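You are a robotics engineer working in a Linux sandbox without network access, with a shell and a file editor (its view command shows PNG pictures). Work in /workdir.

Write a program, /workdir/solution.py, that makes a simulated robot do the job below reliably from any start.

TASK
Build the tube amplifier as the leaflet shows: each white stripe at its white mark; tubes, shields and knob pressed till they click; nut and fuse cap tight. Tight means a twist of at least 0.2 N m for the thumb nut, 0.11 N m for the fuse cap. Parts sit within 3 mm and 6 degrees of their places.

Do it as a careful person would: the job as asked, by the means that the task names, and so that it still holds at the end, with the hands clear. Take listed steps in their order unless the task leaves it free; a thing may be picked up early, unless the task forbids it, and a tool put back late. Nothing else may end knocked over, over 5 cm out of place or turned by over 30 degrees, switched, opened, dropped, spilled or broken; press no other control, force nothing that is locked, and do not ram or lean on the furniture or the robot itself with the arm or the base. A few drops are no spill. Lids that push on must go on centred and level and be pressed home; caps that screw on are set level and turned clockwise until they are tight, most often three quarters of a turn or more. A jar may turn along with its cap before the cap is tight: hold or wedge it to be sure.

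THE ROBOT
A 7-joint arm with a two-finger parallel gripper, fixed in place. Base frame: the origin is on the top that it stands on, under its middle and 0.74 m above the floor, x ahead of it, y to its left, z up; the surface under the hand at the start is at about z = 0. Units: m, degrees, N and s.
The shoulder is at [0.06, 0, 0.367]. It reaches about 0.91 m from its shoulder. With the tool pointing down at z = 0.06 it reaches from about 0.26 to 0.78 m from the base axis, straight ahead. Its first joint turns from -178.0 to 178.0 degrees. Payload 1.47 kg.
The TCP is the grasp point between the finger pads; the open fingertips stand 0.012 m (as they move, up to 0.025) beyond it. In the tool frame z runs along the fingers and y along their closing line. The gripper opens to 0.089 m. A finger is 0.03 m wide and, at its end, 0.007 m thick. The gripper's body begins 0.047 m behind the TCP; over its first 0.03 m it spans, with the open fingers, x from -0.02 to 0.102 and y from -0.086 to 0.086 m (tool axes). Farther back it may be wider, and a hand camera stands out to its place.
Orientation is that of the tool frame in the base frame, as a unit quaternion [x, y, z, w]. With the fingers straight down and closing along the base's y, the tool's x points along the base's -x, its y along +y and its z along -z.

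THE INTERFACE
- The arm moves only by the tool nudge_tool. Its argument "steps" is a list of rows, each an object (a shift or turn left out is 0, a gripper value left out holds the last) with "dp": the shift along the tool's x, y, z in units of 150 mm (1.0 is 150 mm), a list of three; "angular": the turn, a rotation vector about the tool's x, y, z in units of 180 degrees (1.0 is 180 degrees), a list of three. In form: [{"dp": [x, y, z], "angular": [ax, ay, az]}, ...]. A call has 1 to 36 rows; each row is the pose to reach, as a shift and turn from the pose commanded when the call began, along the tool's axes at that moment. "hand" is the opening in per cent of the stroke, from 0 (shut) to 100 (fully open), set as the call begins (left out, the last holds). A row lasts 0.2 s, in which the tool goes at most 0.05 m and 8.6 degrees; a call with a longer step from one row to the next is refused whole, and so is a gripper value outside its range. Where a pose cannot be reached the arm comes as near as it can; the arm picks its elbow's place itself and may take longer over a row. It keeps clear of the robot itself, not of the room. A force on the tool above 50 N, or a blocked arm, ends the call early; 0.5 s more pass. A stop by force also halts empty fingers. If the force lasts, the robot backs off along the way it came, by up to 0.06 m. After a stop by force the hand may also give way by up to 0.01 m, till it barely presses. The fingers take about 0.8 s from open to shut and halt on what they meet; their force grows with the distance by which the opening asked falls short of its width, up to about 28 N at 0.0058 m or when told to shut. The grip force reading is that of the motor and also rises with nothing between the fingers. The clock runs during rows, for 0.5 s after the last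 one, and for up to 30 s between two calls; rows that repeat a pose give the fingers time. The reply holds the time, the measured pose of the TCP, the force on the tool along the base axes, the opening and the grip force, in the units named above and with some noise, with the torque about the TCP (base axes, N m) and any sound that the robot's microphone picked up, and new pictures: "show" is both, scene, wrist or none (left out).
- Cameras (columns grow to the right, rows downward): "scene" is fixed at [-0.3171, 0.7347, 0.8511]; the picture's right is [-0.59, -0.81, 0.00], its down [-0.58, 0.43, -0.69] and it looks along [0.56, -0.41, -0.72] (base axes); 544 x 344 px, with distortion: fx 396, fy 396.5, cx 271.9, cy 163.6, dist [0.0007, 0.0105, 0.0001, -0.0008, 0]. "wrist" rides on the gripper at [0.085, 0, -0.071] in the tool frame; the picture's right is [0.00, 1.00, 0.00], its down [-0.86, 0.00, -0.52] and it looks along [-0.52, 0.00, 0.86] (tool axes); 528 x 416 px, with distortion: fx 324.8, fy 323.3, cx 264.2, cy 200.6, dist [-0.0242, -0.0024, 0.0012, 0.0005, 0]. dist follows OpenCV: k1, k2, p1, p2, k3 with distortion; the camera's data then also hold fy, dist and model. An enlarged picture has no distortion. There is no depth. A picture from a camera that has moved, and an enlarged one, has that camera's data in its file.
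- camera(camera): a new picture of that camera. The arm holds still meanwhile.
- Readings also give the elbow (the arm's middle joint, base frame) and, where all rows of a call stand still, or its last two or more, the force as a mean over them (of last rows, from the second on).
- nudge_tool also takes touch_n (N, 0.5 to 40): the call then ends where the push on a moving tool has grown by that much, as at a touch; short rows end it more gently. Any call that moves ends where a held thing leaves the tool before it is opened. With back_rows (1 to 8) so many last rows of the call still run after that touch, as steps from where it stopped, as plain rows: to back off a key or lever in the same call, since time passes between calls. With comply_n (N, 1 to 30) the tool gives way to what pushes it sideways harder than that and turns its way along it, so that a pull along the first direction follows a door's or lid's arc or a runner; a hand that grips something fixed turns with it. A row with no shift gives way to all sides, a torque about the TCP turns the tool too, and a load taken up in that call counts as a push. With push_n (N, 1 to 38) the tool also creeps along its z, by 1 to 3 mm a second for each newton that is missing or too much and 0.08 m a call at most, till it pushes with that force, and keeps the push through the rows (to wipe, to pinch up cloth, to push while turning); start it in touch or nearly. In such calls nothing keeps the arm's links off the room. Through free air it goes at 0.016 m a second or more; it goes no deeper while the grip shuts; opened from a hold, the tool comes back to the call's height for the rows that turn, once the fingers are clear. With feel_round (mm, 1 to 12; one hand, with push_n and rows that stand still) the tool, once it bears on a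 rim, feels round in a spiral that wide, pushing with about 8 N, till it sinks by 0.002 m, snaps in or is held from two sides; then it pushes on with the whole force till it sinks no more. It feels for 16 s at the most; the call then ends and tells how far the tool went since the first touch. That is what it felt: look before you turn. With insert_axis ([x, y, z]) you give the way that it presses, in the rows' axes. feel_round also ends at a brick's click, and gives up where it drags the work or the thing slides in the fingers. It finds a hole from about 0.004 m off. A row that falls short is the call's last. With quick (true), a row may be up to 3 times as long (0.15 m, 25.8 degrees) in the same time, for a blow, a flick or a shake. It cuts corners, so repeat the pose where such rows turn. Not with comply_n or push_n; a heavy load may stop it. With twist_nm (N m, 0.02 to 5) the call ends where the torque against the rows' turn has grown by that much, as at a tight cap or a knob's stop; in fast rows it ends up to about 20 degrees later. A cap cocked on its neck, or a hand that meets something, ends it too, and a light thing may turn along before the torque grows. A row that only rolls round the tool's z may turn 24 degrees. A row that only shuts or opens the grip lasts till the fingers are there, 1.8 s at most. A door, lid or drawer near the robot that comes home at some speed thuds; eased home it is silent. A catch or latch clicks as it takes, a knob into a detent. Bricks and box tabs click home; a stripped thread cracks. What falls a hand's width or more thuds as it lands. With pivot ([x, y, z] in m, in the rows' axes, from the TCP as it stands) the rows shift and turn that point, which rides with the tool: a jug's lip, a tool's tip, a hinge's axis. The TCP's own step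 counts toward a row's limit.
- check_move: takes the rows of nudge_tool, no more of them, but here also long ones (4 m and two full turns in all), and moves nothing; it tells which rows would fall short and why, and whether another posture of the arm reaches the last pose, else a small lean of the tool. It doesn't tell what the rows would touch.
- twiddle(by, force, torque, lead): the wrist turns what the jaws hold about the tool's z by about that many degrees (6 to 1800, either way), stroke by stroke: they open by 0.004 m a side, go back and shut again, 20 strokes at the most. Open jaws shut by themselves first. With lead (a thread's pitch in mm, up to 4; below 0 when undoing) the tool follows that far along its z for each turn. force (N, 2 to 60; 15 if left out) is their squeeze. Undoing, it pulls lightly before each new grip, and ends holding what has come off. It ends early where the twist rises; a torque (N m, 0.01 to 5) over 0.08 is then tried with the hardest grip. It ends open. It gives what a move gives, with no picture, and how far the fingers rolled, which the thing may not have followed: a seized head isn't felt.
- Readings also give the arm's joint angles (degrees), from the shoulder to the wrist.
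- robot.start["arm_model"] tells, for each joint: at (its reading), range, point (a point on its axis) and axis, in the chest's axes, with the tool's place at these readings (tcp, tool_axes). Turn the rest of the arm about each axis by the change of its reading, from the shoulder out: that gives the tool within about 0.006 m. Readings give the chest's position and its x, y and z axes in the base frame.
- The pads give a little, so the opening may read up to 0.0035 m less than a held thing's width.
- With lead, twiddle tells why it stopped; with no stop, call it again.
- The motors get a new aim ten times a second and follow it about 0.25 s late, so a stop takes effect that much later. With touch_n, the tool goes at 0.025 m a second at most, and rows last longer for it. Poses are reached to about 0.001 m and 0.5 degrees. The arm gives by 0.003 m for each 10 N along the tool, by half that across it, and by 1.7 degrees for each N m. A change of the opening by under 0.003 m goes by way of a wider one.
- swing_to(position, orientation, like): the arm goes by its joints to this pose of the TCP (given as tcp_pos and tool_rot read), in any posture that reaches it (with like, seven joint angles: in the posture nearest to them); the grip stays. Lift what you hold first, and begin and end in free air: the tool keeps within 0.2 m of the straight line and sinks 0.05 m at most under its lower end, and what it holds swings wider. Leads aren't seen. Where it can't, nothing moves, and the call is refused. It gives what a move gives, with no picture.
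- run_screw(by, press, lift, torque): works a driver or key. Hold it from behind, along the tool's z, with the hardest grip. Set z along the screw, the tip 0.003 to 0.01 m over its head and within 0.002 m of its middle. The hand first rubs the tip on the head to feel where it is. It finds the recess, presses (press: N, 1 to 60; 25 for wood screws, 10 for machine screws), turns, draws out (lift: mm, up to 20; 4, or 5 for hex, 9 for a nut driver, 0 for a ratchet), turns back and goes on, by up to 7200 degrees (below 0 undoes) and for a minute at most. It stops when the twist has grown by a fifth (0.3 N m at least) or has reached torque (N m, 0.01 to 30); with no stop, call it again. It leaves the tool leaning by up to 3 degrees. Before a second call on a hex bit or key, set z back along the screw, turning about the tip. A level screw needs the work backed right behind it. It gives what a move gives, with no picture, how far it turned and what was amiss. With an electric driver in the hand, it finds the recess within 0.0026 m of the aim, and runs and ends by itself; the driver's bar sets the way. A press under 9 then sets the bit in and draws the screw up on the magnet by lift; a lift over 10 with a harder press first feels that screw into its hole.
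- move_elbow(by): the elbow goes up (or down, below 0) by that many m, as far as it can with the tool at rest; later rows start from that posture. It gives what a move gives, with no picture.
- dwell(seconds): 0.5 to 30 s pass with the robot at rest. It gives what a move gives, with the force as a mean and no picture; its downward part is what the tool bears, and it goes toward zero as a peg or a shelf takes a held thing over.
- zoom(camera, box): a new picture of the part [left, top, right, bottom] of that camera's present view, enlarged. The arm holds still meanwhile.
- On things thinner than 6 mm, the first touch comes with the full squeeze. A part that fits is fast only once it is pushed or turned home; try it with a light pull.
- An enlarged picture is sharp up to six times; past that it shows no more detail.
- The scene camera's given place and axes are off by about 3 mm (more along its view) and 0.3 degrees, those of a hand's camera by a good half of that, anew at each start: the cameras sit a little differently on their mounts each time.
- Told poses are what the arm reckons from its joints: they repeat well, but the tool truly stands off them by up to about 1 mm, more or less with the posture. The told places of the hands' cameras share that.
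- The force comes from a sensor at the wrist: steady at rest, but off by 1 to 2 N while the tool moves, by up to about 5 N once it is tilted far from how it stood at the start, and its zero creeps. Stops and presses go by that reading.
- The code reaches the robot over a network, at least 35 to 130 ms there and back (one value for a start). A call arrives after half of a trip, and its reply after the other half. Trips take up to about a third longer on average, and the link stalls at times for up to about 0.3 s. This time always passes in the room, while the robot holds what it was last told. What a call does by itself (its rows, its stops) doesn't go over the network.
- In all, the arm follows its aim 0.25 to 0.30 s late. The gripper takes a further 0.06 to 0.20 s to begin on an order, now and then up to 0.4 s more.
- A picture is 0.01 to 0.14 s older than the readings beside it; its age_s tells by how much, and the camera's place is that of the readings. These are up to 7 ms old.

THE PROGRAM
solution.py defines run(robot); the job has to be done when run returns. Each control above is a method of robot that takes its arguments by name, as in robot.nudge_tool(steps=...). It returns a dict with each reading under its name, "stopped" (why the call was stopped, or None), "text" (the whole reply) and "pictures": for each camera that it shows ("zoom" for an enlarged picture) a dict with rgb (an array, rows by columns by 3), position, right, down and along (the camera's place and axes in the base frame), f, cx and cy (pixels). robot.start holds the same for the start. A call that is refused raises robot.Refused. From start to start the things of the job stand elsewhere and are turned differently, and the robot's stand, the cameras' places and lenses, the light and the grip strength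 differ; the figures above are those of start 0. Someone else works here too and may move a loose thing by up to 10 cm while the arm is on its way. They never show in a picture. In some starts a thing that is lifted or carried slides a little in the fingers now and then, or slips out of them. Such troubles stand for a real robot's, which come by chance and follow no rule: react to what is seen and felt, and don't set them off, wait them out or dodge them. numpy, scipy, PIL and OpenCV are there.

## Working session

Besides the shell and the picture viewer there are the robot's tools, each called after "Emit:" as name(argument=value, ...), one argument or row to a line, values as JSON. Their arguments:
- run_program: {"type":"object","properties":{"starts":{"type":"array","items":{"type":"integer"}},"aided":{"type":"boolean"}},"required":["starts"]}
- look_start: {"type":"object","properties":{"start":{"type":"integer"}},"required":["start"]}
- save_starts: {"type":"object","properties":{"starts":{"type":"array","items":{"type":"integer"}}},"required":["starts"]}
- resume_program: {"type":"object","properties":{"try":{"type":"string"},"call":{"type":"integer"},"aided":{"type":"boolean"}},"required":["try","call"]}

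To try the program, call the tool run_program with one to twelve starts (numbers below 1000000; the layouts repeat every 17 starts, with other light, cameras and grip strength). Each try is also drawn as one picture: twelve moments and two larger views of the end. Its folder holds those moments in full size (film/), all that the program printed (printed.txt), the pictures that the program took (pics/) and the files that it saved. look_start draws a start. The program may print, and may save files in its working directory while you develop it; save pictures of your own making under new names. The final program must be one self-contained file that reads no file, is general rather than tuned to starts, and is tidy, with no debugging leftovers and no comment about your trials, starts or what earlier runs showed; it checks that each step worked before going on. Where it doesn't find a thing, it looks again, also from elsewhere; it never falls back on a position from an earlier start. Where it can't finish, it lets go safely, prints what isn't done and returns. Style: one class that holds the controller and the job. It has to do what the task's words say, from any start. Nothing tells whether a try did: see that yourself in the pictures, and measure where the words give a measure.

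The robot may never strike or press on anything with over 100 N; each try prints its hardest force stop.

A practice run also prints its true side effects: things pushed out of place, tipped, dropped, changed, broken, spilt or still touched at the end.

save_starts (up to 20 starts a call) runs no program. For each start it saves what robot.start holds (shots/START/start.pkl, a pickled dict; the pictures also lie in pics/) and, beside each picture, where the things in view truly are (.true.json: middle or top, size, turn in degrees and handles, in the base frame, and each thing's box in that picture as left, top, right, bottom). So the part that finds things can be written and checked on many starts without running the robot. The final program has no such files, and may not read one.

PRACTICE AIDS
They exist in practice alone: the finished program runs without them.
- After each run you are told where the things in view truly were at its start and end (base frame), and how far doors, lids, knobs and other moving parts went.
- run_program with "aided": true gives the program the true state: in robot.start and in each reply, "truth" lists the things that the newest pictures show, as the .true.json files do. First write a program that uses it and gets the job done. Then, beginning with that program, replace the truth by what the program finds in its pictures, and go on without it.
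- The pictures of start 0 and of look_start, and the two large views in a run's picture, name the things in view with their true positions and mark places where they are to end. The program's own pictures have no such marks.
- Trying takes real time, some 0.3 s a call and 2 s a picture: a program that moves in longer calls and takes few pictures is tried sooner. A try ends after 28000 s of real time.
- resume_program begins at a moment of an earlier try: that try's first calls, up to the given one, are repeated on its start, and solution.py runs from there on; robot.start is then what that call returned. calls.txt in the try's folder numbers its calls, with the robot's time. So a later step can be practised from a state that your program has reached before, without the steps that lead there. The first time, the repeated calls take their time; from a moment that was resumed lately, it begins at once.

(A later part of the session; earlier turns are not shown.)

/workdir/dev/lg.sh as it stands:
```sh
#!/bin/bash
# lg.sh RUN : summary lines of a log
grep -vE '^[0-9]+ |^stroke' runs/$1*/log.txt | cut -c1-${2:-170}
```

Emit:
run_program(
  starts=[165,166,167,169,171,172,174,176],
  aided=true,
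)

```text
start 165: the program ran to its end; ended at 1035 s after 706 calls; force stops 0; side effects: none; picture: runs/036_start165/film.png
truly, at the start (base frame, m): amplifier chassis middle [0.344, -0.042, 0.06], turned -125.0 degrees; transformer cover middle [0.334, -0.385, 0.029], turned 40.0 degrees; tall vacuum tube middle [0.669, 0.077, 0.017], turned -44.0 degrees; tall vacuum tube middle [0.31, 0.202, 0.017], turned -2.0 degrees; short vacuum tube middle [0.511, 0.113, 0.042], turned -108.0 degrees; short vacuum tube middle [0.465, 0.277, 0.037], turned -57.0 degrees; tube shield middle [0.501, 0.332, 0.039], turned -113.0 degrees; tube shield middle [0.757, 0.123, 0.039], turned 12.0 degrees; thumb nut middle [0.176, -0.192, 0.007], turned 27.0 degrees; fuse cap middle [0.095, -0.354, 0.013], turned -90.0 degrees; amplifier knob middle [0.253, -0.237, 0.009], turned -67.0 degrees; leaflet middle [0.528, -0.186, 0.133], turned -136.0 degrees; tube holder middle [0.509, 0.163, 0.009], turned -133.0 degrees
truly, at the end (base frame, m): amplifier chassis middle [0.343, -0.042, 0.06], turned -125.0 degrees; transformer cover middle [0.326, -0.129, 0.079], turned 55.0 degrees; tall vacuum tube middle [0.387, -0.052, 0.102], turned -121.0 degrees; tall vacuum tube middle [0.428, 0.007, 0.102], turned -126.0 degrees; short vacuum tube middle [0.364, 0.051, 0.088], turned -126.0 degrees; short vacuum tube middle [0.322, -0.008, 0.088], turned -124.0 degrees; tube shield middle [0.322, -0.008, 0.089], turned -157.0 degrees; tube shield middle [0.364, 0.051, 0.089], turned 5.0 degrees; thumb nut middle [0.326, -0.129, 0.115], turned 130.0 degrees; fuse cap middle [0.279, -0.053, 0.075], turned -87.0 degrees; amplifier knob middle [0.246, -0.101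, 0.062], turned -124.0 degrees; tube holder middle [0.509, 0.163, 0.009], turned -133.0 degrees; leaflet middle [0.528, -0.186, 0.133], turned -136.0 degrees
TROUBLE lose thumb nut 15.1 False
thumb nut: lost
TROUBLE lose fuse cap 5.7 False
fuse cap: lost
TROUBLE lose short tube 0.3 True
short tube: lost
TROUBLE lose shield 0.3 True
shield: lost
shield: it does not go in
All done.
cpu 68 MB 462 calls 706 pics 147 robot time 1034.9

start 166: the program ran to its end; ended at 1165 s after 828 calls; force stops 0; side effects: none; picture: runs/036_start166/film.png
truly, at the start (base frame, m): amplifier chassis middle [0.272, -0.058, 0.06], turned -126.0 degrees; transformer cover middle [0.15, -0.367, 0.029], turned 97.0 degrees; tall vacuum tube middle [0.616, 0.166, 0.017], turned 134.0 degrees; tall vacuum tube middle [0.524, -0.105, 0.017], turned -42.0 degrees; short vacuum tube middle [0.645, 0.093, 0.015], turned 57.0 degrees; short vacuum tube middle [0.412, 0.154, 0.037], turned 123.0 degrees; tube shield middle [0.594, 0.26, 0.039], turned -50.0 degrees; tube shield middle [0.639, -0.023, 0.039], turned 116.0 degrees; fuse cap middle [0.328, -0.201, 0.013], turned -104.0 degrees; leaflet middle [0.522, -0.268, 0.133], turned -135.0 degrees; tube holder middle [0.509, 0.092, 0.009], turned -133.0 degrees
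truly, at the end (base frame, m): amplifier chassis middle [0.285, -0.066, 0.06], turned -118.0 degrees; transformer cover middle [0.279, -0.155, 0.079], turned 62.0 degrees; tall vacuum tube middle [0.363, -0.008, 0.102], turned -118.0 degrees; tall vacuum tube middle [0.33, -0.072, 0.102], turned -116.0 degrees; short vacuum tube middle [0.294, 0.028, 0.088], turned -121.0 degrees; short vacuum tube middle [0.261, -0.036, 0.088], turned -117.0 degrees; tube shield middle [0.261, -0.036, 0.089], turned -118.0 degrees; tube shield middle [0.294, 0.028, 0.089], turned 128.0 degrees; thumb nut middle [0.279, -0.156, 0.115], turned -129.0 degrees; fuse cap middle [0.223, -0.086, 0.075], turned -79.0 degrees; amplifier knob middle [0.196, -0.137, 0.062], turned -118.0 degrees; tube holder middle [0.509, 0.092, 0.009], turned -133.0 degrees; leaflet middle [0.522, -0.268, 0.133], turned -135.0 degrees
TROUBLE yank thumb nut True
thumb nut: it does not catch the thread
thumb nut: it slipped out of the fingers
TROUBLE lose fuse 0.2 False
fuse: lost
TROUBLE lose fuse cap 3.1 False
fuse cap: lost
TROUBLE lose short tube 10.1 True
short tube: lost
All done.
cpu 67 MB 437 calls 828 pics 148 robot time 1164.6

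start 167: the program ran to its end; ended at 1915 s after 1167 calls; force stops 0; side effects: none; picture: runs/036_start167/film.png
truly, at the start (base frame, m): amplifier chassis middle [0.324, -0.105, 0.06], turned -135.0 degrees; transformer cover middle [0.185, -0.47, 0.029], turned -36.0 degrees; tall vacuum tube middle [0.616, 0.103, 0.056], turned -94.0 degrees; tall vacuum tube middle [0.225, 0.139, 0.017], turned 46.0 degrees; short vacuum tube middle [0.593, 0.037, 0.042], turned -84.0 degrees; short vacuum tube middle [0.323, 0.157, 0.037], turned 0.0 degrees; tube shield middle [0.611, 0.239, 0.039], turned 27.0 degrees; tube shield middle [0.445, 0.257, 0.039], turned -175.0 degrees; thumb nut middle [0.133, -0.201, 0.007], turned -63.0 degrees; fuse cap middle [0.249, -0.361, 0.013], turned -90.0 degrees; amplifier knob middle [0.064, -0.41, 0.009], turned -87.0 degrees; leaflet middle [0.52, -0.261, 0.133], turned -136.0 degrees
truly, at the end (base frame, m): amplifier chassis middle [0.324, -0.105, 0.06], turned -135.0 degrees; transformer cover middle [0.292, -0.189, 0.079], turned 46.0 degrees; fuse middle [0.073, -0.133, 0.016], turned -150.0 degrees; tall vacuum tube middle [0.616, 0.103, 0.056], turned -94.0 degrees; tall vacuum tube middle [0.225, 0.139, 0.017], turned 46.0 degrees; short vacuum tube middle [0.593, 0.037, 0.042], turned -84.0 degrees; short vacuum tube middle [0.323, 0.157, 0.037], turned 0.0 degrees; tube shield middle [0.611, 0.239, 0.039], turned 27.0 degrees; tube shield middle [0.445, 0.257, 0.039], turned -175.0 degrees; thumb nut middle [0.292, -0.189, 0.115], turned 25.0 degrees; fuse cap middle [0.249, -0.361, 0.013], turned -90.0 degrees; amplifier knob middle [0.064, -0.41, 0.009], turned -87.0 degrees
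dev time limit
TROUBLE lose cover 49.8 False
cover: lost
TROUBLE lose thumb nut 9.1 False
thumb nut: lost
fuse: there is no way to take it
fuse: there is no way to take it
cpu 506 MB 445 calls 1168 pics 359 robot time 1915.1

start 169: the program ran to its end; ended at 1124 s after 789 calls; force stops 0; side effects: none; picture: runs/036_start169/film.png
truly, at the start (base frame, m): amplifier chassis middle [0.217, 0.295, 0.06], turned -89.0 degrees; transformer cover middle [0.299, 0.029, 0.029], turned -179.0 degrees; tall vacuum tube middle [0.329, 0.642, 0.018], turned -56.0 degrees; tall vacuum tube middle [0.122, 0.495, 0.017], turned -90.0 degrees; short vacuum tube middle [0.353, 0.533, 0.037], turned -141.0 degrees; short vacuum tube middle [0.082, 0.638, 0.037], turned -27.0 degrees; tube shield middle [0.349, 0.605, 0.039], turned 171.0 degrees; tube shield middle [0.354, 0.335, 0.039], turned 114.0 degrees; thumb nut middle [0.356, -0.063, 0.007], turned 67.0 degrees; fuse cap middle [0.326, -0.165, 0.013], turned 138.0 degrees; amplifier knob middle [0.199, -0.1, 0.009], turned 15.0 degrees; leaflet middle [0.506, 0.237, 0.133], turned -90.0 degrees; fuse block middle [0.222, -0.028, 0.007], turned -82.0 degrees
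truly, at the end (base frame, m): amplifier chassis middle [0.217, 0.295, 0.06], turned -89.0 degrees; transformer cover middle [0.255, 0.213, 0.079], turned -89.0 degrees; tall vacuum tube middle [0.258, 0.383, 0.102], turned -89.0 degrees; tall vacuum tube middle [0.259, 0.311, 0.102], turned -90.0 degrees; short vacuum tube middle [0.181, 0.31, 0.088], turned -88.0 degrees; short vacuum tube middle [0.18, 0.382, 0.088], turned -90.0 degrees; tube shield middle [0.181, 0.31, 0.089], turned 9.0 degrees; tube shield middle [0.18, 0.382, 0.089], turned 2.0 degrees; thumb nut middle [0.254, 0.213, 0.115], turned -125.0 degrees; fuse cap middle [0.172, 0.248, 0.075], turned 108.0 degrees; amplifier knob middle [0.173, 0.19, 0.062], turned -89.0 degrees; tube holder middle [0.245, 0.525, 0.009], turned -88.0 degrees; leaflet middle [0.506, 0.237, 0.133], turned -90.0 degrees
TROUBLE lose thumb nut 8.7 False
thumb nut: lost
TROUBLE lose fuse 14.0 False
fuse: lost
TROUBLE lose fuse cap 11.6 False
fuse cap: lost
TROUBLE lose knob 1.4 False
knob: lost
TROUBLE lose shield 64.6 True
shield: lost
TROUBLE lose shield 64.8 True
shield: lost
cpu 76 MB 457 calls 789 pics 150 robot time 1124.2

start 171: the program ran to its end; ended at 1251 s after 845 calls; force stops 0; side effects: none; picture: runs/036_start171/film.png
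truly, at the start (base frame, m): amplifier chassis middle [0.328, -0.016, 0.06], turned -139.0 degrees; transformer cover middle [0.222, -0.297, 0.029], turned 141.0 degrees; tall vacuum tube middle [0.526, 0.283, 0.017], turned 43.0 degrees; tall vacuum tube middle [0.446, 0.224, 0.017], turned 52.0 degrees; short vacuum tube middle [0.546, 0.078, 0.042], turned -108.0 degrees; short vacuum tube middle [0.587, 0.318, 0.037], turned -155.0 degrees; tube shield middle [0.471, 0.368, 0.039], turned -60.0 degrees; tube shield middle [0.736, 0.082, 0.039], turned 108.0 degrees; fuse cap middle [0.134, -0.279, 0.013], turned 180.0 degrees; amplifier knob middle [0.193, -0.234, 0.009], turned -129.0 degrees
truly, at the end (base frame, m): amplifier chassis middle [0.328, -0.016, 0.06], turned -139.0 degrees; transformer cover middle [0.29, -0.097, 0.079], turned -139.0 degrees; tall vacuum tube middle [0.422, 0.01, 0.102], turned -141.0 degrees; tall vacuum tube middle [0.368, -0.037, 0.102], turned -140.0 degrees; short vacuum tube middle [0.316, 0.021, 0.088], turned -140.0 degrees; short vacuum tube middle [0.371, 0.069, 0.088], turned -139.0 degrees; tube shield middle [0.316, 0.021, 0.089], turned -91.0 degrees; tube shield middle [0.371, 0.069, 0.089], turned 19.0 degrees; thumb nut middle [0.29, -0.097, 0.115], turned 8.0 degrees; fuse cap middle [0.263, -0.012, 0.075], turned -75.0 degrees; amplifier knob middle [0.219, -0.05, 0.062], turned -139.0 degrees; tube holder middle [0.544, 0.127, 0.009], turned -133.0 degrees; leaflet middle [0.565, -0.124, 0.133], turned -131.0 degrees; fuse block middle [0.172, -0.142, 0.007], turned -161.0 degrees
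TROUBLE lose cover 25.5 False
cover: lost
TROUBLE lose thumb nut 9.7 False
thumb nut: lost
TROUBLE lose fuse -0.1 False
fuse: lost
TROUBLE lose fuse cap 5.6 False
fuse cap: lost
TROUBLE lose tall tube 9.9 False
tall tube: lost
TROUBLE lose tall tube 15.4 False
tall tube: lost
cpu 68 MB 430 calls 845 pics 170 robot time 1251.2

start 172: the program ran to its end; ended at 1409 s after 944 calls; force stops 0; side effects: none; picture: runs/036_start172/film.png
truly, at the start (base frame, m): amplifier chassis middle [0.231, -0.11, 0.06], turned -130.0 degrees; transformer cover middle [0.406, -0.151, 0.029], turned -50.0 degrees; tall vacuum tube middle [0.571, 0.194, 0.017], turned -95.0 degrees; tall vacuum tube middle [0.337, 0.167, 0.017], turned 57.0 degrees; short vacuum tube middle [0.473, -0.085, 0.037], turned 62.0 degrees; short vacuum tube middle [0.299, 0.123, 0.037], turned 139.0 degrees; tube shield middle [0.622, 0.057, 0.039], turned -149.0 degrees; tube shield middle [0.453, 0.205, 0.039], turned 51.0 degrees; thumb nut middle [0.104, -0.284, 0.007], turned 58.0 degrees; fuse cap middle [0.214, -0.352, 0.013], turned 50.0 degrees; tube holder middle [0.474, 0.056, 0.009], turned -133.0 degrees
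truly, at the end (base frame, m): amplifier chassis middle [0.246, -0.12, 0.06], turned -121.0 degrees; transformer cover middle [0.235, -0.209, 0.079], turned -121.0 degrees; tall vacuum tube middle [0.571, 0.194, 0.017], turned -95.0 degrees; tall vacuum tube middle [0.337, 0.167, 0.017], turned 57.0 degrees; short vacuum tube middle [0.473, -0.085, 0.037], turned 62.0 degrees; short vacuum tube middle [0.299, 0.123, 0.037], turned 139.0 degrees; tube shield middle [0.622, 0.057, 0.039], turned -149.0 degrees; tube shield middle [0.453, 0.205, 0.039], turned 51.0 degrees; thumb nut middle [0.235, -0.209, 0.115], turned 129.0 degrees; fuse cap middle [0.214, -0.352, 0.013], turned 50.0 degrees; amplifier knob middle [-0.022, -0.347, 0.009], turned 81.0 degrees; leaflet middle [0.504, -0.268, 0.133], turned -135.0 degrees; fuse block middle [0.107, -0.407, 0.007], turned -161.0 degrees; tube holder middle [0.474, 0.056, 0.009], turned -133.0 degrees
TROUBLE lose cover 43.5 False
cover: lost
TROUBLE lose thumb nut 8.8 False
thumb nut: lost
TROUBLE lose fuse 18.8 False
fuse: lost
fuse: there is no way to take it
fuse: there is no way to take it
fuse: there is no way to take it
fuse: there is no way to take it
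fuse: there is no way to take it
fuse: there is no way to take it
cpu 307 MB 421 calls 944 pics 286 robot time 1408.5

start 174: the program ran to its end; ended at 1901 s after 1351 calls; force stops 0; side effects: amp knob is still touched; picture: runs/036_start174/film.png
truly, at the start (base frame, m): amplifier chassis middle [0.255, 0.085, 0.06], turned -97.0 degrees; transformer cover middle [0.249, -0.284, 0.029], turned 113.0 degrees; tall vacuum tube middle [0.34, 0.37, 0.056], turned -74.0 degrees; tall vacuum tube middle [0.271, 0.299, 0.056], turned -109.0 degrees; short vacuum tube middle [0.341, 0.3, 0.042], turned -64.0 degrees; short vacuum tube middle [0.212, 0.524, 0.037], turned -96.0 degrees; tube shield middle [0.169, 0.334, 0.039], turned 80.0 degrees; tube shield middle [0.245, 0.457, 0.039], turned -4.0 degrees; thumb nut middle [0.258, -0.109, 0.007], turned -155.0 degrees; fuse cap middle [0.313, -0.107, 0.013], turned 124.0 degrees; amplifier knob middle [0.447, -0.181, 0.009], turned 53.0 degrees; leaflet middle [0.516, 0.184, 0.133], turned -92.0 degrees; fuse block middle [0.313, -0.179, 0.007], turned -76.0 degrees
truly, at the end (base frame, m): amplifier chassis middle [0.234, 0.078, 0.06], turned -97.0 degrees; transformer cover middle [0.259, -0.008, 0.079], turned 83.0 degrees; tall vacuum tube middle [0.34, 0.37, 0.056], turned -74.0 degrees; tall vacuum tube middle [0.271, 0.299, 0.056], turned -109.0 degrees; short vacuum tube middle [0.341, 0.3, 0.042], turned -64.0 degrees; short vacuum tube middle [0.212, 0.524, 0.037], turned -96.0 degrees; tube shield middle [0.169, 0.334, 0.039], turned 80.0 degrees; tube shield middle [0.245, 0.457, 0.039], turned -4.0 degrees; thumb nut middle [0.259, -0.008, 0.115], turned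 -140.0 degrees; fuse cap middle [0.182, 0.038, 0.075], turned 161.0 degrees; amplifier knob middle [0.528, -0.164, 0.099], turned 170.0 degrees; fuse block middle [0.313, -0.179, 0.007], turned -76.0 degrees; leaflet middle [0.516, 0.184, 0.133], turned -92.0 degrees
dev time limit
TROUBLE lose cover 44.4 False
cover: lost
TROUBLE yank thumb nut True
thumb nut: it does not catch the thread
thumb nut: it slipped out of the fingers
TROUBLE yank fuse cap True
fuse cap: it does not catch the thread
fuse cap: it slipped out of the fingers
knob: it slipped out of the fingers
knob: there is no way to take it
knob: the fingers did not close on it
cpu 224 MB 447 calls 1352 pics 266 robot time 1900.5

start 176: the program ran to its end; ended at 1548 s after 1011 calls; force stops 0; side effects: none; picture: runs/036_start176/film.png
truly, at the start (base frame, m): amplifier chassis middle [0.295, -0.067, 0.06], turned -144.0 degrees; transformer cover middle [0.169, -0.446, 0.029], turned -36.0 degrees; tall vacuum tube middle [0.574, 0.093, 0.017], turned 137.0 degrees; tall vacuum tube middle [0.431, 0.189, 0.056], turned -146.0 degrees; short vacuum tube middle [0.598, 0.029, 0.037], turned 80.0 degrees; short vacuum tube middle [0.472, 0.246, 0.042], turned -136.0 degrees; tube shield middle [0.703, 0.053, 0.039], turned -45.0 degrees; tube shield middle [0.643, 0.172, 0.039], turned -42.0 degrees; fuse cap middle [0.135, -0.321, 0.013], turned 5.0 degrees; amplifier knob middle [0.15, -0.262, 0.009], turned 125.0 degrees; leaflet middle [0.477, -0.216, 0.133], turned -133.0 degrees; fuse block middle [0.109, -0.171, 0.007], turned -109.0 degrees
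truly, at the end (base frame, m): amplifier chassis middle [0.3, -0.076, 0.06], turned -138.0 degrees; transformer cover middle [0.263, -0.157, 0.079], turned -138.0 degrees; tall vacuum tube middle [0.393, -0.049, 0.102], turned -139.0 degrees; tall vacuum tube middle [0.34, -0.097, 0.102], turned -140.0 degrees; short vacuum tube middle [0.341, 0.009, 0.088], turned -138.0 degrees; short vacuum tube middle [0.288, -0.039, 0.088], turned -138.0 degrees; tube shield middle [0.341, 0.009, 0.089], turned 157.0 degrees; tube shield middle [0.288, -0.039, 0.089], turned -70.0 degrees; thumb nut middle [0.262, -0.158, 0.115], turned 160.0 degrees; fuse cap middle [0.235, -0.073, 0.075], turned 71.0 degrees; amplifier knob middle [0.191, -0.111, 0.062], turned -138.0 degrees; leaflet middle [0.477, -0.216, 0.133], turned -133.0 degrees; tube holder middle [0.479, 0.196, 0.009], turned -126.0 degrees; fuse block middle [0.109, -0.171, 0.007], turned -109.0 degrees
TROUBLE yank thumb nut True
thumb nut: it does not catch the thread
thumb nut: it slipped out of the fingers
TROUBLE lose fuse 20.7 False
fuse: lost
TROUBLE lose fuse cap 5.7 False
fuse cap: lost
knob: it slipped out of the fingers
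TROUBLE lose short tube 9.5 True
short tube: lost
TROUBLE lose short tube 11.7 True
short tube: lost
cpu 170 MB 432 calls 1011 pics 217 robot time 1547.5
```

```bash
cd /workdir; dev/lg.sh 036_start167 150 | sed -n '/=== fuse/,$p' | head -50; for r in 031_start14 033_start150; do dev/lg.sh $r 150 2>/dev/null | sed -n '/=== fuse \[/,/=== fuse cap/p' | head -20; done
```

```text
===== fuse [ 0.3023 -0.2349  0.054 ] lying
plan stand fuse None
plan lay fuse None
plan stand fuse None
plan lay fuse None
plan stand fuse None
plan lay fuse None
plan stand fuse None
plan lay fuse None
plan stand fuse None
plan lay fuse None
plan stand fuse None
plan lay fuse None
plan stand fuse None
plan lay fuse None
plan stand fuse None
plan lay fuse None
plan stand fuse None
plan lay fuse None
plan stand fuse None
plan lay fuse None
plan stand fuse None
plan lay fuse None
fuse: there is no way to take it
check_chassis 0.84 [ 0.3 -0.8] -0.15
stock 6 0.75 missing ['fuse']
stock 13 0.7 fuse 0.76 [ 329. -208.   54.] missing []
measure fuse [0.2082 0.8571] like 0.29 moved [-41.8 -38.6  -3. ] axis [0. 0. 1.]
measure fuse [0.2082 0.8571] like 0.29 moved [0. 0. 0.] axis [0. 0. 1.]
stock 6 0.75 missing ['fuse']
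stock 13 0.7 fuse 0.72 [  71. -132.   16.] missing []
stock 5 0.75 missing ['fuse']
stock 13 0.7 fuse 0.83 [ 322. -216.   54.] missing []
measure fuse [0.2098 0.8999] like 0.30 moved [-35.6 -31.4  -3. ] axis [0. 0. 1.]
measure fuse [0.2098 0.8999] like 0.30 moved [0. 0. 0.] axis [0. 0. 1.]
stock 6 0.75 missing ['fuse']
stock 13 0.7 fuse 0.70 [ 308. -230.   54.] missing []
measure fuse [0.2057 0.8093] like 0.29 moved [ 1.5  6.6 -3. ] axis [0. 0. 1.]
measure fuse [0.2057 0.8093] like 0.29 moved [0. 0. 0.] axis [0. 0. 1.]
stock 6 0.75 fuse 0.91 [ 328. -210.   54.] missing []
measure fuse [0.1729 0.8251] like 0.18 moved [-14.9 -12.8  -3. ] axis [0. 0. 1.]
measure fuse [0.1729 0.8251] like 0.18 moved [0. 0. 0.] axis [0. 0. 1.]
stock 6 0.75 missing ['fuse']
stock 13 0.7 missing ['fuse']
stock 14 0.58 block 0.60 [  72. -133.    7.] missing ['fuse']
stock 6 0.75 missing ['fuse']
stock 14 0.7 missing ['fuse']
stock 14 0.58 fuse 0.90 [ 312. -224.   54.] knob 0.75 [  70. -405.   15.] missing []
measure fuse [0.3485 0.8333] like 0.76 moved [-55.8   2.4   0. ] axis [ 0.71 -0.7  -0.  ]
===== fuse [ 0.2669 -0.2091  0.054 ] lying
runs/031_start140/log.txt:===== fuse [ 0.3136 -0.1801  0.    ] upright
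runs/031_start140/log.txt:plan   2.6/25
runs/031_start140/log.txt:check_place fuse [0.306 0.   ] like 0.76 moved [-0.5  0.2  0. ] axis [0. 0. 1.]
runs/031_start140/log.txt:check_grip fuse [ 0.  0. -1.] [-0.  0. -0.]
runs/031_start140/log.txt:check_chassis 0.41 [-1.1 -0.1] 0.36
runs/031_start140/log.txt:height fuse 16.8 False [-0.1 -0.2]
runs/031_start140/log.txt:height fuse -1.9 False [-1.3 -0.1]
runs/031_start140/log.txt:check_chassis 0.46 [-1.4 -1.2] 0.50
runs/031_start140/log.txt:sits_well edges 0.33
runs/031_start140/log.txt:is_seated fuse True
runs/031_start140/log.txt:measure fuse cap [0.6727 0.5638] like 0.79 moved [-0.2 -0.3  0. ] axis [0. 0. 1.]
runs/031_start140/log.txt:===== fuse cap [ 0.314  -0.1077  0.    ] upright
runs/031_start142/log.txt:===== fuse [ 0.109  -0.1711  0.    ] upright
runs/031_start142/log.txt:plan   2.5/25
runs/031_start142/log.txt:check_place fuse [0.2829 0.    ] like 0.71 moved [ 0.2 -0.7  0. ] axis [0. 0. 1.]
runs/031_start142/log.txt:check_grip fuse [0. 0. 0.] [-0. -0. -0.]
runs/031_start142/log.txt:check_chassis 0.43 [-1.   0.3] 0.10
runs/031_start142/log.txt:height fuse 16.3 False [0.2 0.6]
runs/031_start142/log.txt:height fuse -2.1 False [-1.1 -0. ]
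runs/031_start142/log.txt:check_chassis 0.53 [-0.4  0.3] -0.27
===== fuse [ 0.0729 -0.1334  0.    ] upright
plan   None
plan stand fuse None
plan   None
plan stand fuse None
plan   None
plan stand fuse None
plan   19.9/45
check_place fuse [0.3238 0.1232] like 0.87 moved [0.2 0.2 0. ] axis [0. 0. 1.]
check_grip fuse [ 1.5  0.  -3. ] [-0. -0.  0.]
check_chassis 0.14 [ 65.2 -64.3] 20.75
height fuse 19.0 False [-0.7  0.3]
height fuse -0.5 False [-3.   4.8]
check_chassis 0.53 [0.3 0.5] 0.15
judge_seat edges 0.27
seat_error fuse True 0 az -96
measure fuse cap [0.6479 0.6186] like 0.77 moved [-0.5 -0.4  0. ] axis [0. 0. 1.]
===== fuse cap [ 0.2493 -0.3616  0.    ] upright
```

```bash
cd /workdir; dev/lg.sh 036_start174 150 | grep -E "check_chassis|TROUBLE|=====|:|plan" | head -90
```

```text
check_chassis 0.92 [-1.5 -5.3] -1.49
===== cover [ 0.2492 -0.2839  0.    ] upright
plan   0.4/8
check_chassis 0.61 [-0.6  0.2] 0.01
TROUBLE lose cover 44.4 False
cover: lost
check_chassis 0.52 [-0.3 -0.4] 0.02
check_chassis 0.64 [0.5 0. ] -0.13
check_chassis 0.49 [-0.2 -0.8] -0.16
===== thumb nut [ 0.2583 -0.109   0.    ] upright
plan   6.0/8
check_chassis 0.60 [-0.3  1. ] 0.36
TROUBLE yank thumb nut True
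thumb nut: it does not catch the thread
thumb nut: it slipped out of the fingers
check_chassis 0.61 [ 2.1 -3.9] -1.34
check_chassis 0.63 [-0.3  0.1] -0.21
check_chassis 0.70 [0.9 0.9] 0.03
===== fuse [ 0.3132 -0.1793  0.    ] upright
plan   2.7/25
check_chassis 0.42 [-0.8 -0.2] 0.36
check_chassis 0.47 [-0.6 -0.5] 0.01
===== fuse cap [ 0.3136 -0.1075  0.    ] upright
plan   7.8/16
check_chassis 0.42 [ 0.  -0.1] 0.27
TROUBLE yank fuse cap True
fuse cap: it does not catch the thread
fuse cap: it slipped out of the fingers
check_chassis 0.39 [  5.8 -36.7] -8.20
check_chassis 0.48 [  6.9 -37. ] -8.62
check_chassis 0.43 [-0.7 -0.3] 0.33
===== knob [ 0.4465 -0.1809  0.    ] upright
plan   None
plan stand knob 0.0/0
===== knob [ 0.5286 -0.1646  0.    ] upright
plan   None
plan stand knob 0.0/0
===== knob [ 0.5295 -0.1645  0.    ] upright
plan   None
plan stand knob 0.0/0
===== knob [ 0.5287 -0.1651  0.    ] upright
plan   None
plan stand knob 0.0/0
===== knob [ 0.5295 -0.1648  0.    ] upright
plan   None
plan stand knob 0.0/0
===== knob [ 0.5294 -0.1652  0.    ] upright
plan   None
plan stand knob 0.0/0
===== knob [ 0.5281 -0.1648  0.    ] upright
plan   None
plan stand knob 0.0/0
knob: it slipped out of the fingers
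check_chassis 0.80 [-0.3 -0.5] 0.20
===== knob [ 0.5286 -0.1647  0.    ] upright
plan   None
plan stand knob 0.0/0
===== knob [ 0.5286 -0.1645  0.    ] upright
plan   None
plan stand knob 0.0/0
===== knob [ 0.5287 -0.1658  0.    ] upright
plan   None
plan stand knob 0.0/0
===== knob [ 0.5288 -0.165   0.    ] upright
plan   None
plan stand knob 0.0/0
===== knob [ 0.5286 -0.1648  0.    ] upright
plan   None
plan stand knob 0.0/0
===== knob [ 0.529  -0.1656  0.    ] upright
plan   None
plan stand knob 0.0/0
===== knob [ 0.5283 -0.1651  0.    ] upright
plan   None
plan stand knob 0.0/0
===== knob [ 0.5293 -0.1652  0.    ] upright
plan   None
plan stand knob 0.0/0
===== knob [ 0.529  -0.1652  0.    ] upright
plan   None
plan stand knob 0.0/0
===== knob [ 0.5293 -0.165   0.    ] upright
plan   None
plan stand knob 0.0/0
===== knob [ 0.528  -0.1651  0.    ] upright
plan   None
plan stand knob 0.0/0
knob: there is no way to take it
check_chassis 0.82 [-0.2  0.3] 0.01
===== knob [ 0.5287 -0.1647  0.    ] upright
```

```bash
cd /workdir; dev/lg.sh 036_start167 420 | grep -E "^stock" | head -5; dev/lg.sh 033_start150 420 | grep -E "^stock" | head -3; grep -h "check_chassis" runs/03[1-6]*/log.txt | grep -v "^[0-9]" | tr -d '[]' | awk '$2>.45 && ($3*$3+$4*$4>64)' | sort | uniq -c | sort -k3 | head -40; grep -c . runs/036_start167/log.txt; sed -n 1,75p runs/036_start167/log.txt | grep -E "camera|zoom" | tr '\n' ';'
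```

```text
stock 14 0.65 block 0.81 [  73. -133.    7.] holder 0.78 [571.  81.   9.] tall tube 1.11 [615. 102.  56.] short tube 1.03 [593.  37.  42.] tall tube 1.02 [225. 139.  18.] thumb nut 0.92 [ 134. -201.    7.] cover 0.89 [ 185. -471.   29.] fuse cap 0.89 [ 250. -362.   12.] knob 0.87 [  65. -410.    9.] shield 0.84 [445. 258.  39.] short tube 0.79 [323. 158.  36.] shield 0.65 [611. 238.  39.] missing ['fuse']
stock 6 0.75 missing ['fuse']
stock 13 0.7 missing ['fuse']
stock 14 0.58 fuse 0.91 [ 218. -481.   16.] missing []
stock 4 0.75 missing ['fuse']
stock 14 0.65 block 0.94 [  74. -133.    7.] holder 0.80 [572.  82.   9.] tall tube 1.13 [615. 103.  56.] tall tube 1.02 [226. 139.  18.] thumb nut 0.99 [ 134. -201.    7.] cover 0.97 [ 185. -470.   29.] fuse cap 0.97 [ 250. -361.   12.] knob 0.96 [  66. -410.    9.] shield 0.92 [446. 257.  39.] short tube 0.84 [593.  37.  42.] shield 0.80 [612. 238.  39.] short tube 0.80 [323. 158.  36.] missing ['fuse']
stock 7 0.75 fuse 0.82 [  71. -132.   16.] missing []
      1 check_chassis 0.48   6.9 -37.  -8.62
1294
1 survey/scene_picture camera;4 survey/look_down camera;5 survey/scene_picture camera;9 survey/chassis_views zoom;10 survey/chassis_views camera;13 survey/chassis_views zoom;14 survey/chassis_views camera;17 survey/chassis_views zoom;18 survey/chassis_views camera;21 survey/sweep camera;24 survey/sweep camera;27 survey/sweep camera;30 survey/sweep camera;33 survey/sweep camera;35 survey/sweep camera;39 survey/sweep camera;42 survey/sweep camera;46 survey/sweep camera;49 survey/sweep camera;53 survey/sweep camera;56 survey/sweep camera;60 survey/sweep camera;62 survey/sweep camera;64 search/sweep camera;67 search/sweep camera;69 search/sweep camera;72 search/sweep camera;
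```

```bash
cd /workdir; k=$(grep -n "fuse 0.72" runs/036_start167/log.txt | head -1 | cut -d: -f1); sed -n "$((k-3)),$((k+8))p" runs/036_start167/log.txt | cut -c1-220;  k=$(grep -n "===== fuse \[" runs/033_start150/log.txt | head -1 | cut -d: -f1); sed -n "$((k-12)),$((k+42))p" runs/033_start150/log.txt | cut -c1-200
```

```text
576 sweep/look_at/travel 1 {'hand': 78.65} t879 p 332.8 -253.0 216.3 F -0.2 0.0 0.7 Mz 0.0 o70.4 q -42 -8 0 146 0 42 -13 
577 look_at/travel/swing 0  t882 p 475.9 75.4 217.1 F -0.2 0.2 0.5 Mz 0.0 o70.4 q -13 1 23 136 0 43 -35 
578 inspect/search/sweep camera
stock 13 0.7 fuse 0.72 [  71. -132.   16.] missing []
579 sweep/look_at/travel 1 {'hand': 78.65} t894 p 475.9 75.4 217.1 F -0.4 0.0 0.6 Mz 0.0 o70.4 q -13 1 23 136 0 43 -35 
580 look_at/travel/swing 0  t896 p 170.3 -203.0 194.0 F 0.2 0.1 0.4 Mz 0.01 o70.4 q -64 -25 1 164 3 54 -20 
581 inspect/search/sweep camera
582 sweep/look_at/travel 2 {'hand': 78.65} t897 p 183.0 -187.4 191.4 F -0.2 -0.2 0.0 Mz -0.01 o70.4 q -59 -27 0 165 3 54 -30 
583 inspect/search/sweep camera
584 sweep/look_at/travel 2 {'hand': 78.65} t898 p 226.6 -252.1 195.2 F 0.1 -0.1 0.1 Mz 0.0 o70.4 q -58 -10 0 150 3 52 -30 
585 look_at/travel/swing 0  t900 p 335.2 -126.1 195.5 F -0.1 0.2 0.2 Mz 0.0 o70.4 q -25 -10 0 150 1 52 -11 
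586 sweep/look_at/travel 2  t901 p 264.1 -93.5 194.3 F -0.3 0.2 0.0 Mz -0.01 o70.4 q -25 -27 -1 165 1 54 -11 
200 mount/leave/seat_error camera
check_chassis 0.54 [-0.6  0.2] -0.23
201 mount/leave/seat_error zoom
judge_seat edges 0.58
seat_error thumb nut True 0 az -40
202 measure/look_at/travel 2 {'hand': 78.65} t353 p 336.4 -186.2 203.4 F 0.1 0.7 -0.2 Mz -0.01 o69.5 q -32 -14 -2 154 0 40 -109 
203 look_at/travel/swing 0  t356 p 73.7 -251.4 203.7 F 0.3 -0.2 0.3 Mz 0.01 o69.5 q -82 -11 -4 149 -1 66 20 
204 measure/look_at/travel 4  t358 p 66.2 -124.2 142.5 F 0.4 -0.1 0.2 Mz 0.01 o69.5 q -84 -28 -2 176 -2 55 20 
205 locate/inspect/measure zoom
206 measure/look_at/travel 1 {'hand': 78.65} t359 p 67.3 -124.0 142.2 F 0.1 -0.5 -0.1 Mz -0.01 o69.5 q -84 -27 -2 176 -2 56 20 
207 locate/inspect/measure zoom
measure fuse [0.4364 0.1926] like 1.19 moved [ 1.8 -0.9  0. ] axis [0. 0. 1.]
===== fuse [ 0.0729 -0.1334  0.    ] upright
plan   None
plan stand fuse None
plan   None
plan stand fuse None
plan   None
plan stand fuse None
208 choose/has_posture/ask check ["would fall short: row 1 (row 1: the arm would meet the robot's body; short by 0.081 m and 22.0 degrees; another posture of the arm reaches the last pose)"]
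209 choose/has_posture/ask check ['every row is in reach']
plan   19.9/45
210 take/travel 9 {'hand': 20.22} t365 p 72.7 -205.2 111.6 F 0.4 0.3 0.0 Mz 0.04 o17.6 q -85 16 -2 143 2 66 0 
211 take/check_place zoom
check_place fuse [0.3238 0.1232] like 0.87 moved [0.2 0.2 0. ] axis [0. 0. 1.]
212 require_reach/can_follow/ask check ['every row is in reach']
213 take/grasp 3  t366 p 73.0 -162.0 67.9 F 0.7 0.1 0.0 Mz 0.06 o17.6 q -85 21 -2 150 3 54 0 
214 take/grasp 6 {'touch_n': 5} t368 p 73.8 -142.6 47.9 F 0.3 0.0 0.1 Mz 0.01 o17.6 q -86 24 0 153 3 48 0 
215 take/grasp/fingers 1 {'hand': 0.0} t370 p 73.7 -142.7 47.9 F 0.2 0.3 0.0 Mz 0.0 o6.4 q -86 24 0 153 3 48 0 
216 take/lift 6  t372 p 72.9 -167.1 68.1 F 0.6 0.2 0.2 Mz 0.06 o6.4 q -86 21 -1 149 3 54 0 
217 take/lift 3  t373 p 73.9 -167.6 138.1 F 0.4 0.3 0.2 Mz 0.02 o6.4 q -85 6 -2 151 2 68 1 
218 mount/travel 1  t374 p 73.7 -167.5 175.8 F 0.1 0.2 0.2 Mz -0.01 o6.4 q -85 -1 -3 150 2 75 1 
219 mount/travel/swing 0  t376 p 267.6 -103.1 176.5 F 0.5 0.5 0.3 Mz 0.05 o6.4 q -16 7 3 141 -14 76 -10 
220 mount/check_grip/check_grip zoom
check_grip fuse [ 1.5  0.  -3. ] [-0. -0.  0.]
221 mount camera
check_chassis 0.14 [ 65.2 -64.3] 20.75
222 require_reach/can_follow/ask check ['every row is in reach']
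223 mount/approach 2  t378 p 263.8 -104.6 130.8 F 0.0 0.5 0.4 Mz 0.05 o6.4 q -16 14 2 142 -15 68 -8 
224 mount/approach 1 {'touch_n': 6} t379 p 264.4 -104.5 121.6 F 0.1 0.9 0.4 Mz 0.08 o6.4 q -16 16 2 142 -16 67 -8 
225 press_home/lower/lower 13 {'touch_n': 4} t380 p 264.9 -103.4 117.8 F 0.3 0.7 1.0 Mz 0.06 o6.4 q -16 16 2 142 -16 66 -7 ['stopped in row 4: the force on the tool changed by as much a']
height fuse 19.0 False [-0.7  0.3]
226 mount/press_home/press_home 3 {'push_n': 8, 'feel_round': 3} t398 p 267.0 -102.6 114.1 F -1.6 2.1 7.2 Mz 0.04 o5.9 q -16 18 2 141 -15 66 -7 ['the tool went since the first touch: [0.0021, 0.0011, 
227 mount/press_home/press_home 3 {'push_n': 12, 'feel_round': 3} t403 p 267.6 -104.1 98.6 F -0.1 1.1 1.7 Mz 0.03 o5.9 q -16 18 1 143 -16 60 -5 ['the tool went since the first touch: [0.0006, -0.0013,
height fuse -0.5 False [-3.   4.8]
228 leave/let_go/fingers 1 {'hand': 20.11} t404 p 267.5 -104.0 98.6 F 0.3 0.5 0.4 Mz 0.04 o18.0 q -16 18 1 143 -16 60 -5 
229 mount/leave/let_go 4  t406 p 267.4 -101.9 168.6 F 0.5 0.6 0.5 Mz 0.04 o18.0 q -15 5 2 143 -14 72 -8 
230 seat_error/look_at/travel 5 {'hand': 78.65} t408 p 301.4 -97.8 152.5 F 0.5 0.3 0.5 Mz 0.01 o70.4 q -19 -11 -4 160 1 43 -23 
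231 mount/leave/seat_error camera
check_chassis 0.53 [0.3 0.5] 0.15
232 mount/leave/seat_error zoom
judge_seat edges 0.27
seat_error fuse True 0 az -96
233 measure/look_at/travel 2 {'hand': 78.65} t409 p 300.8 -97.1 192.7 F 0.6 0.3 0.6 Mz 0.01 o70.4 q -19 -19 -4 158 0 52 -22 
234 look_at/travel/swing 0  t412 p 263.5 -355.8 192.9 F 0.3 0.4 0.2 Mz 0.0 o70.4 q -52 1 -8 140 0 39 -76 
```

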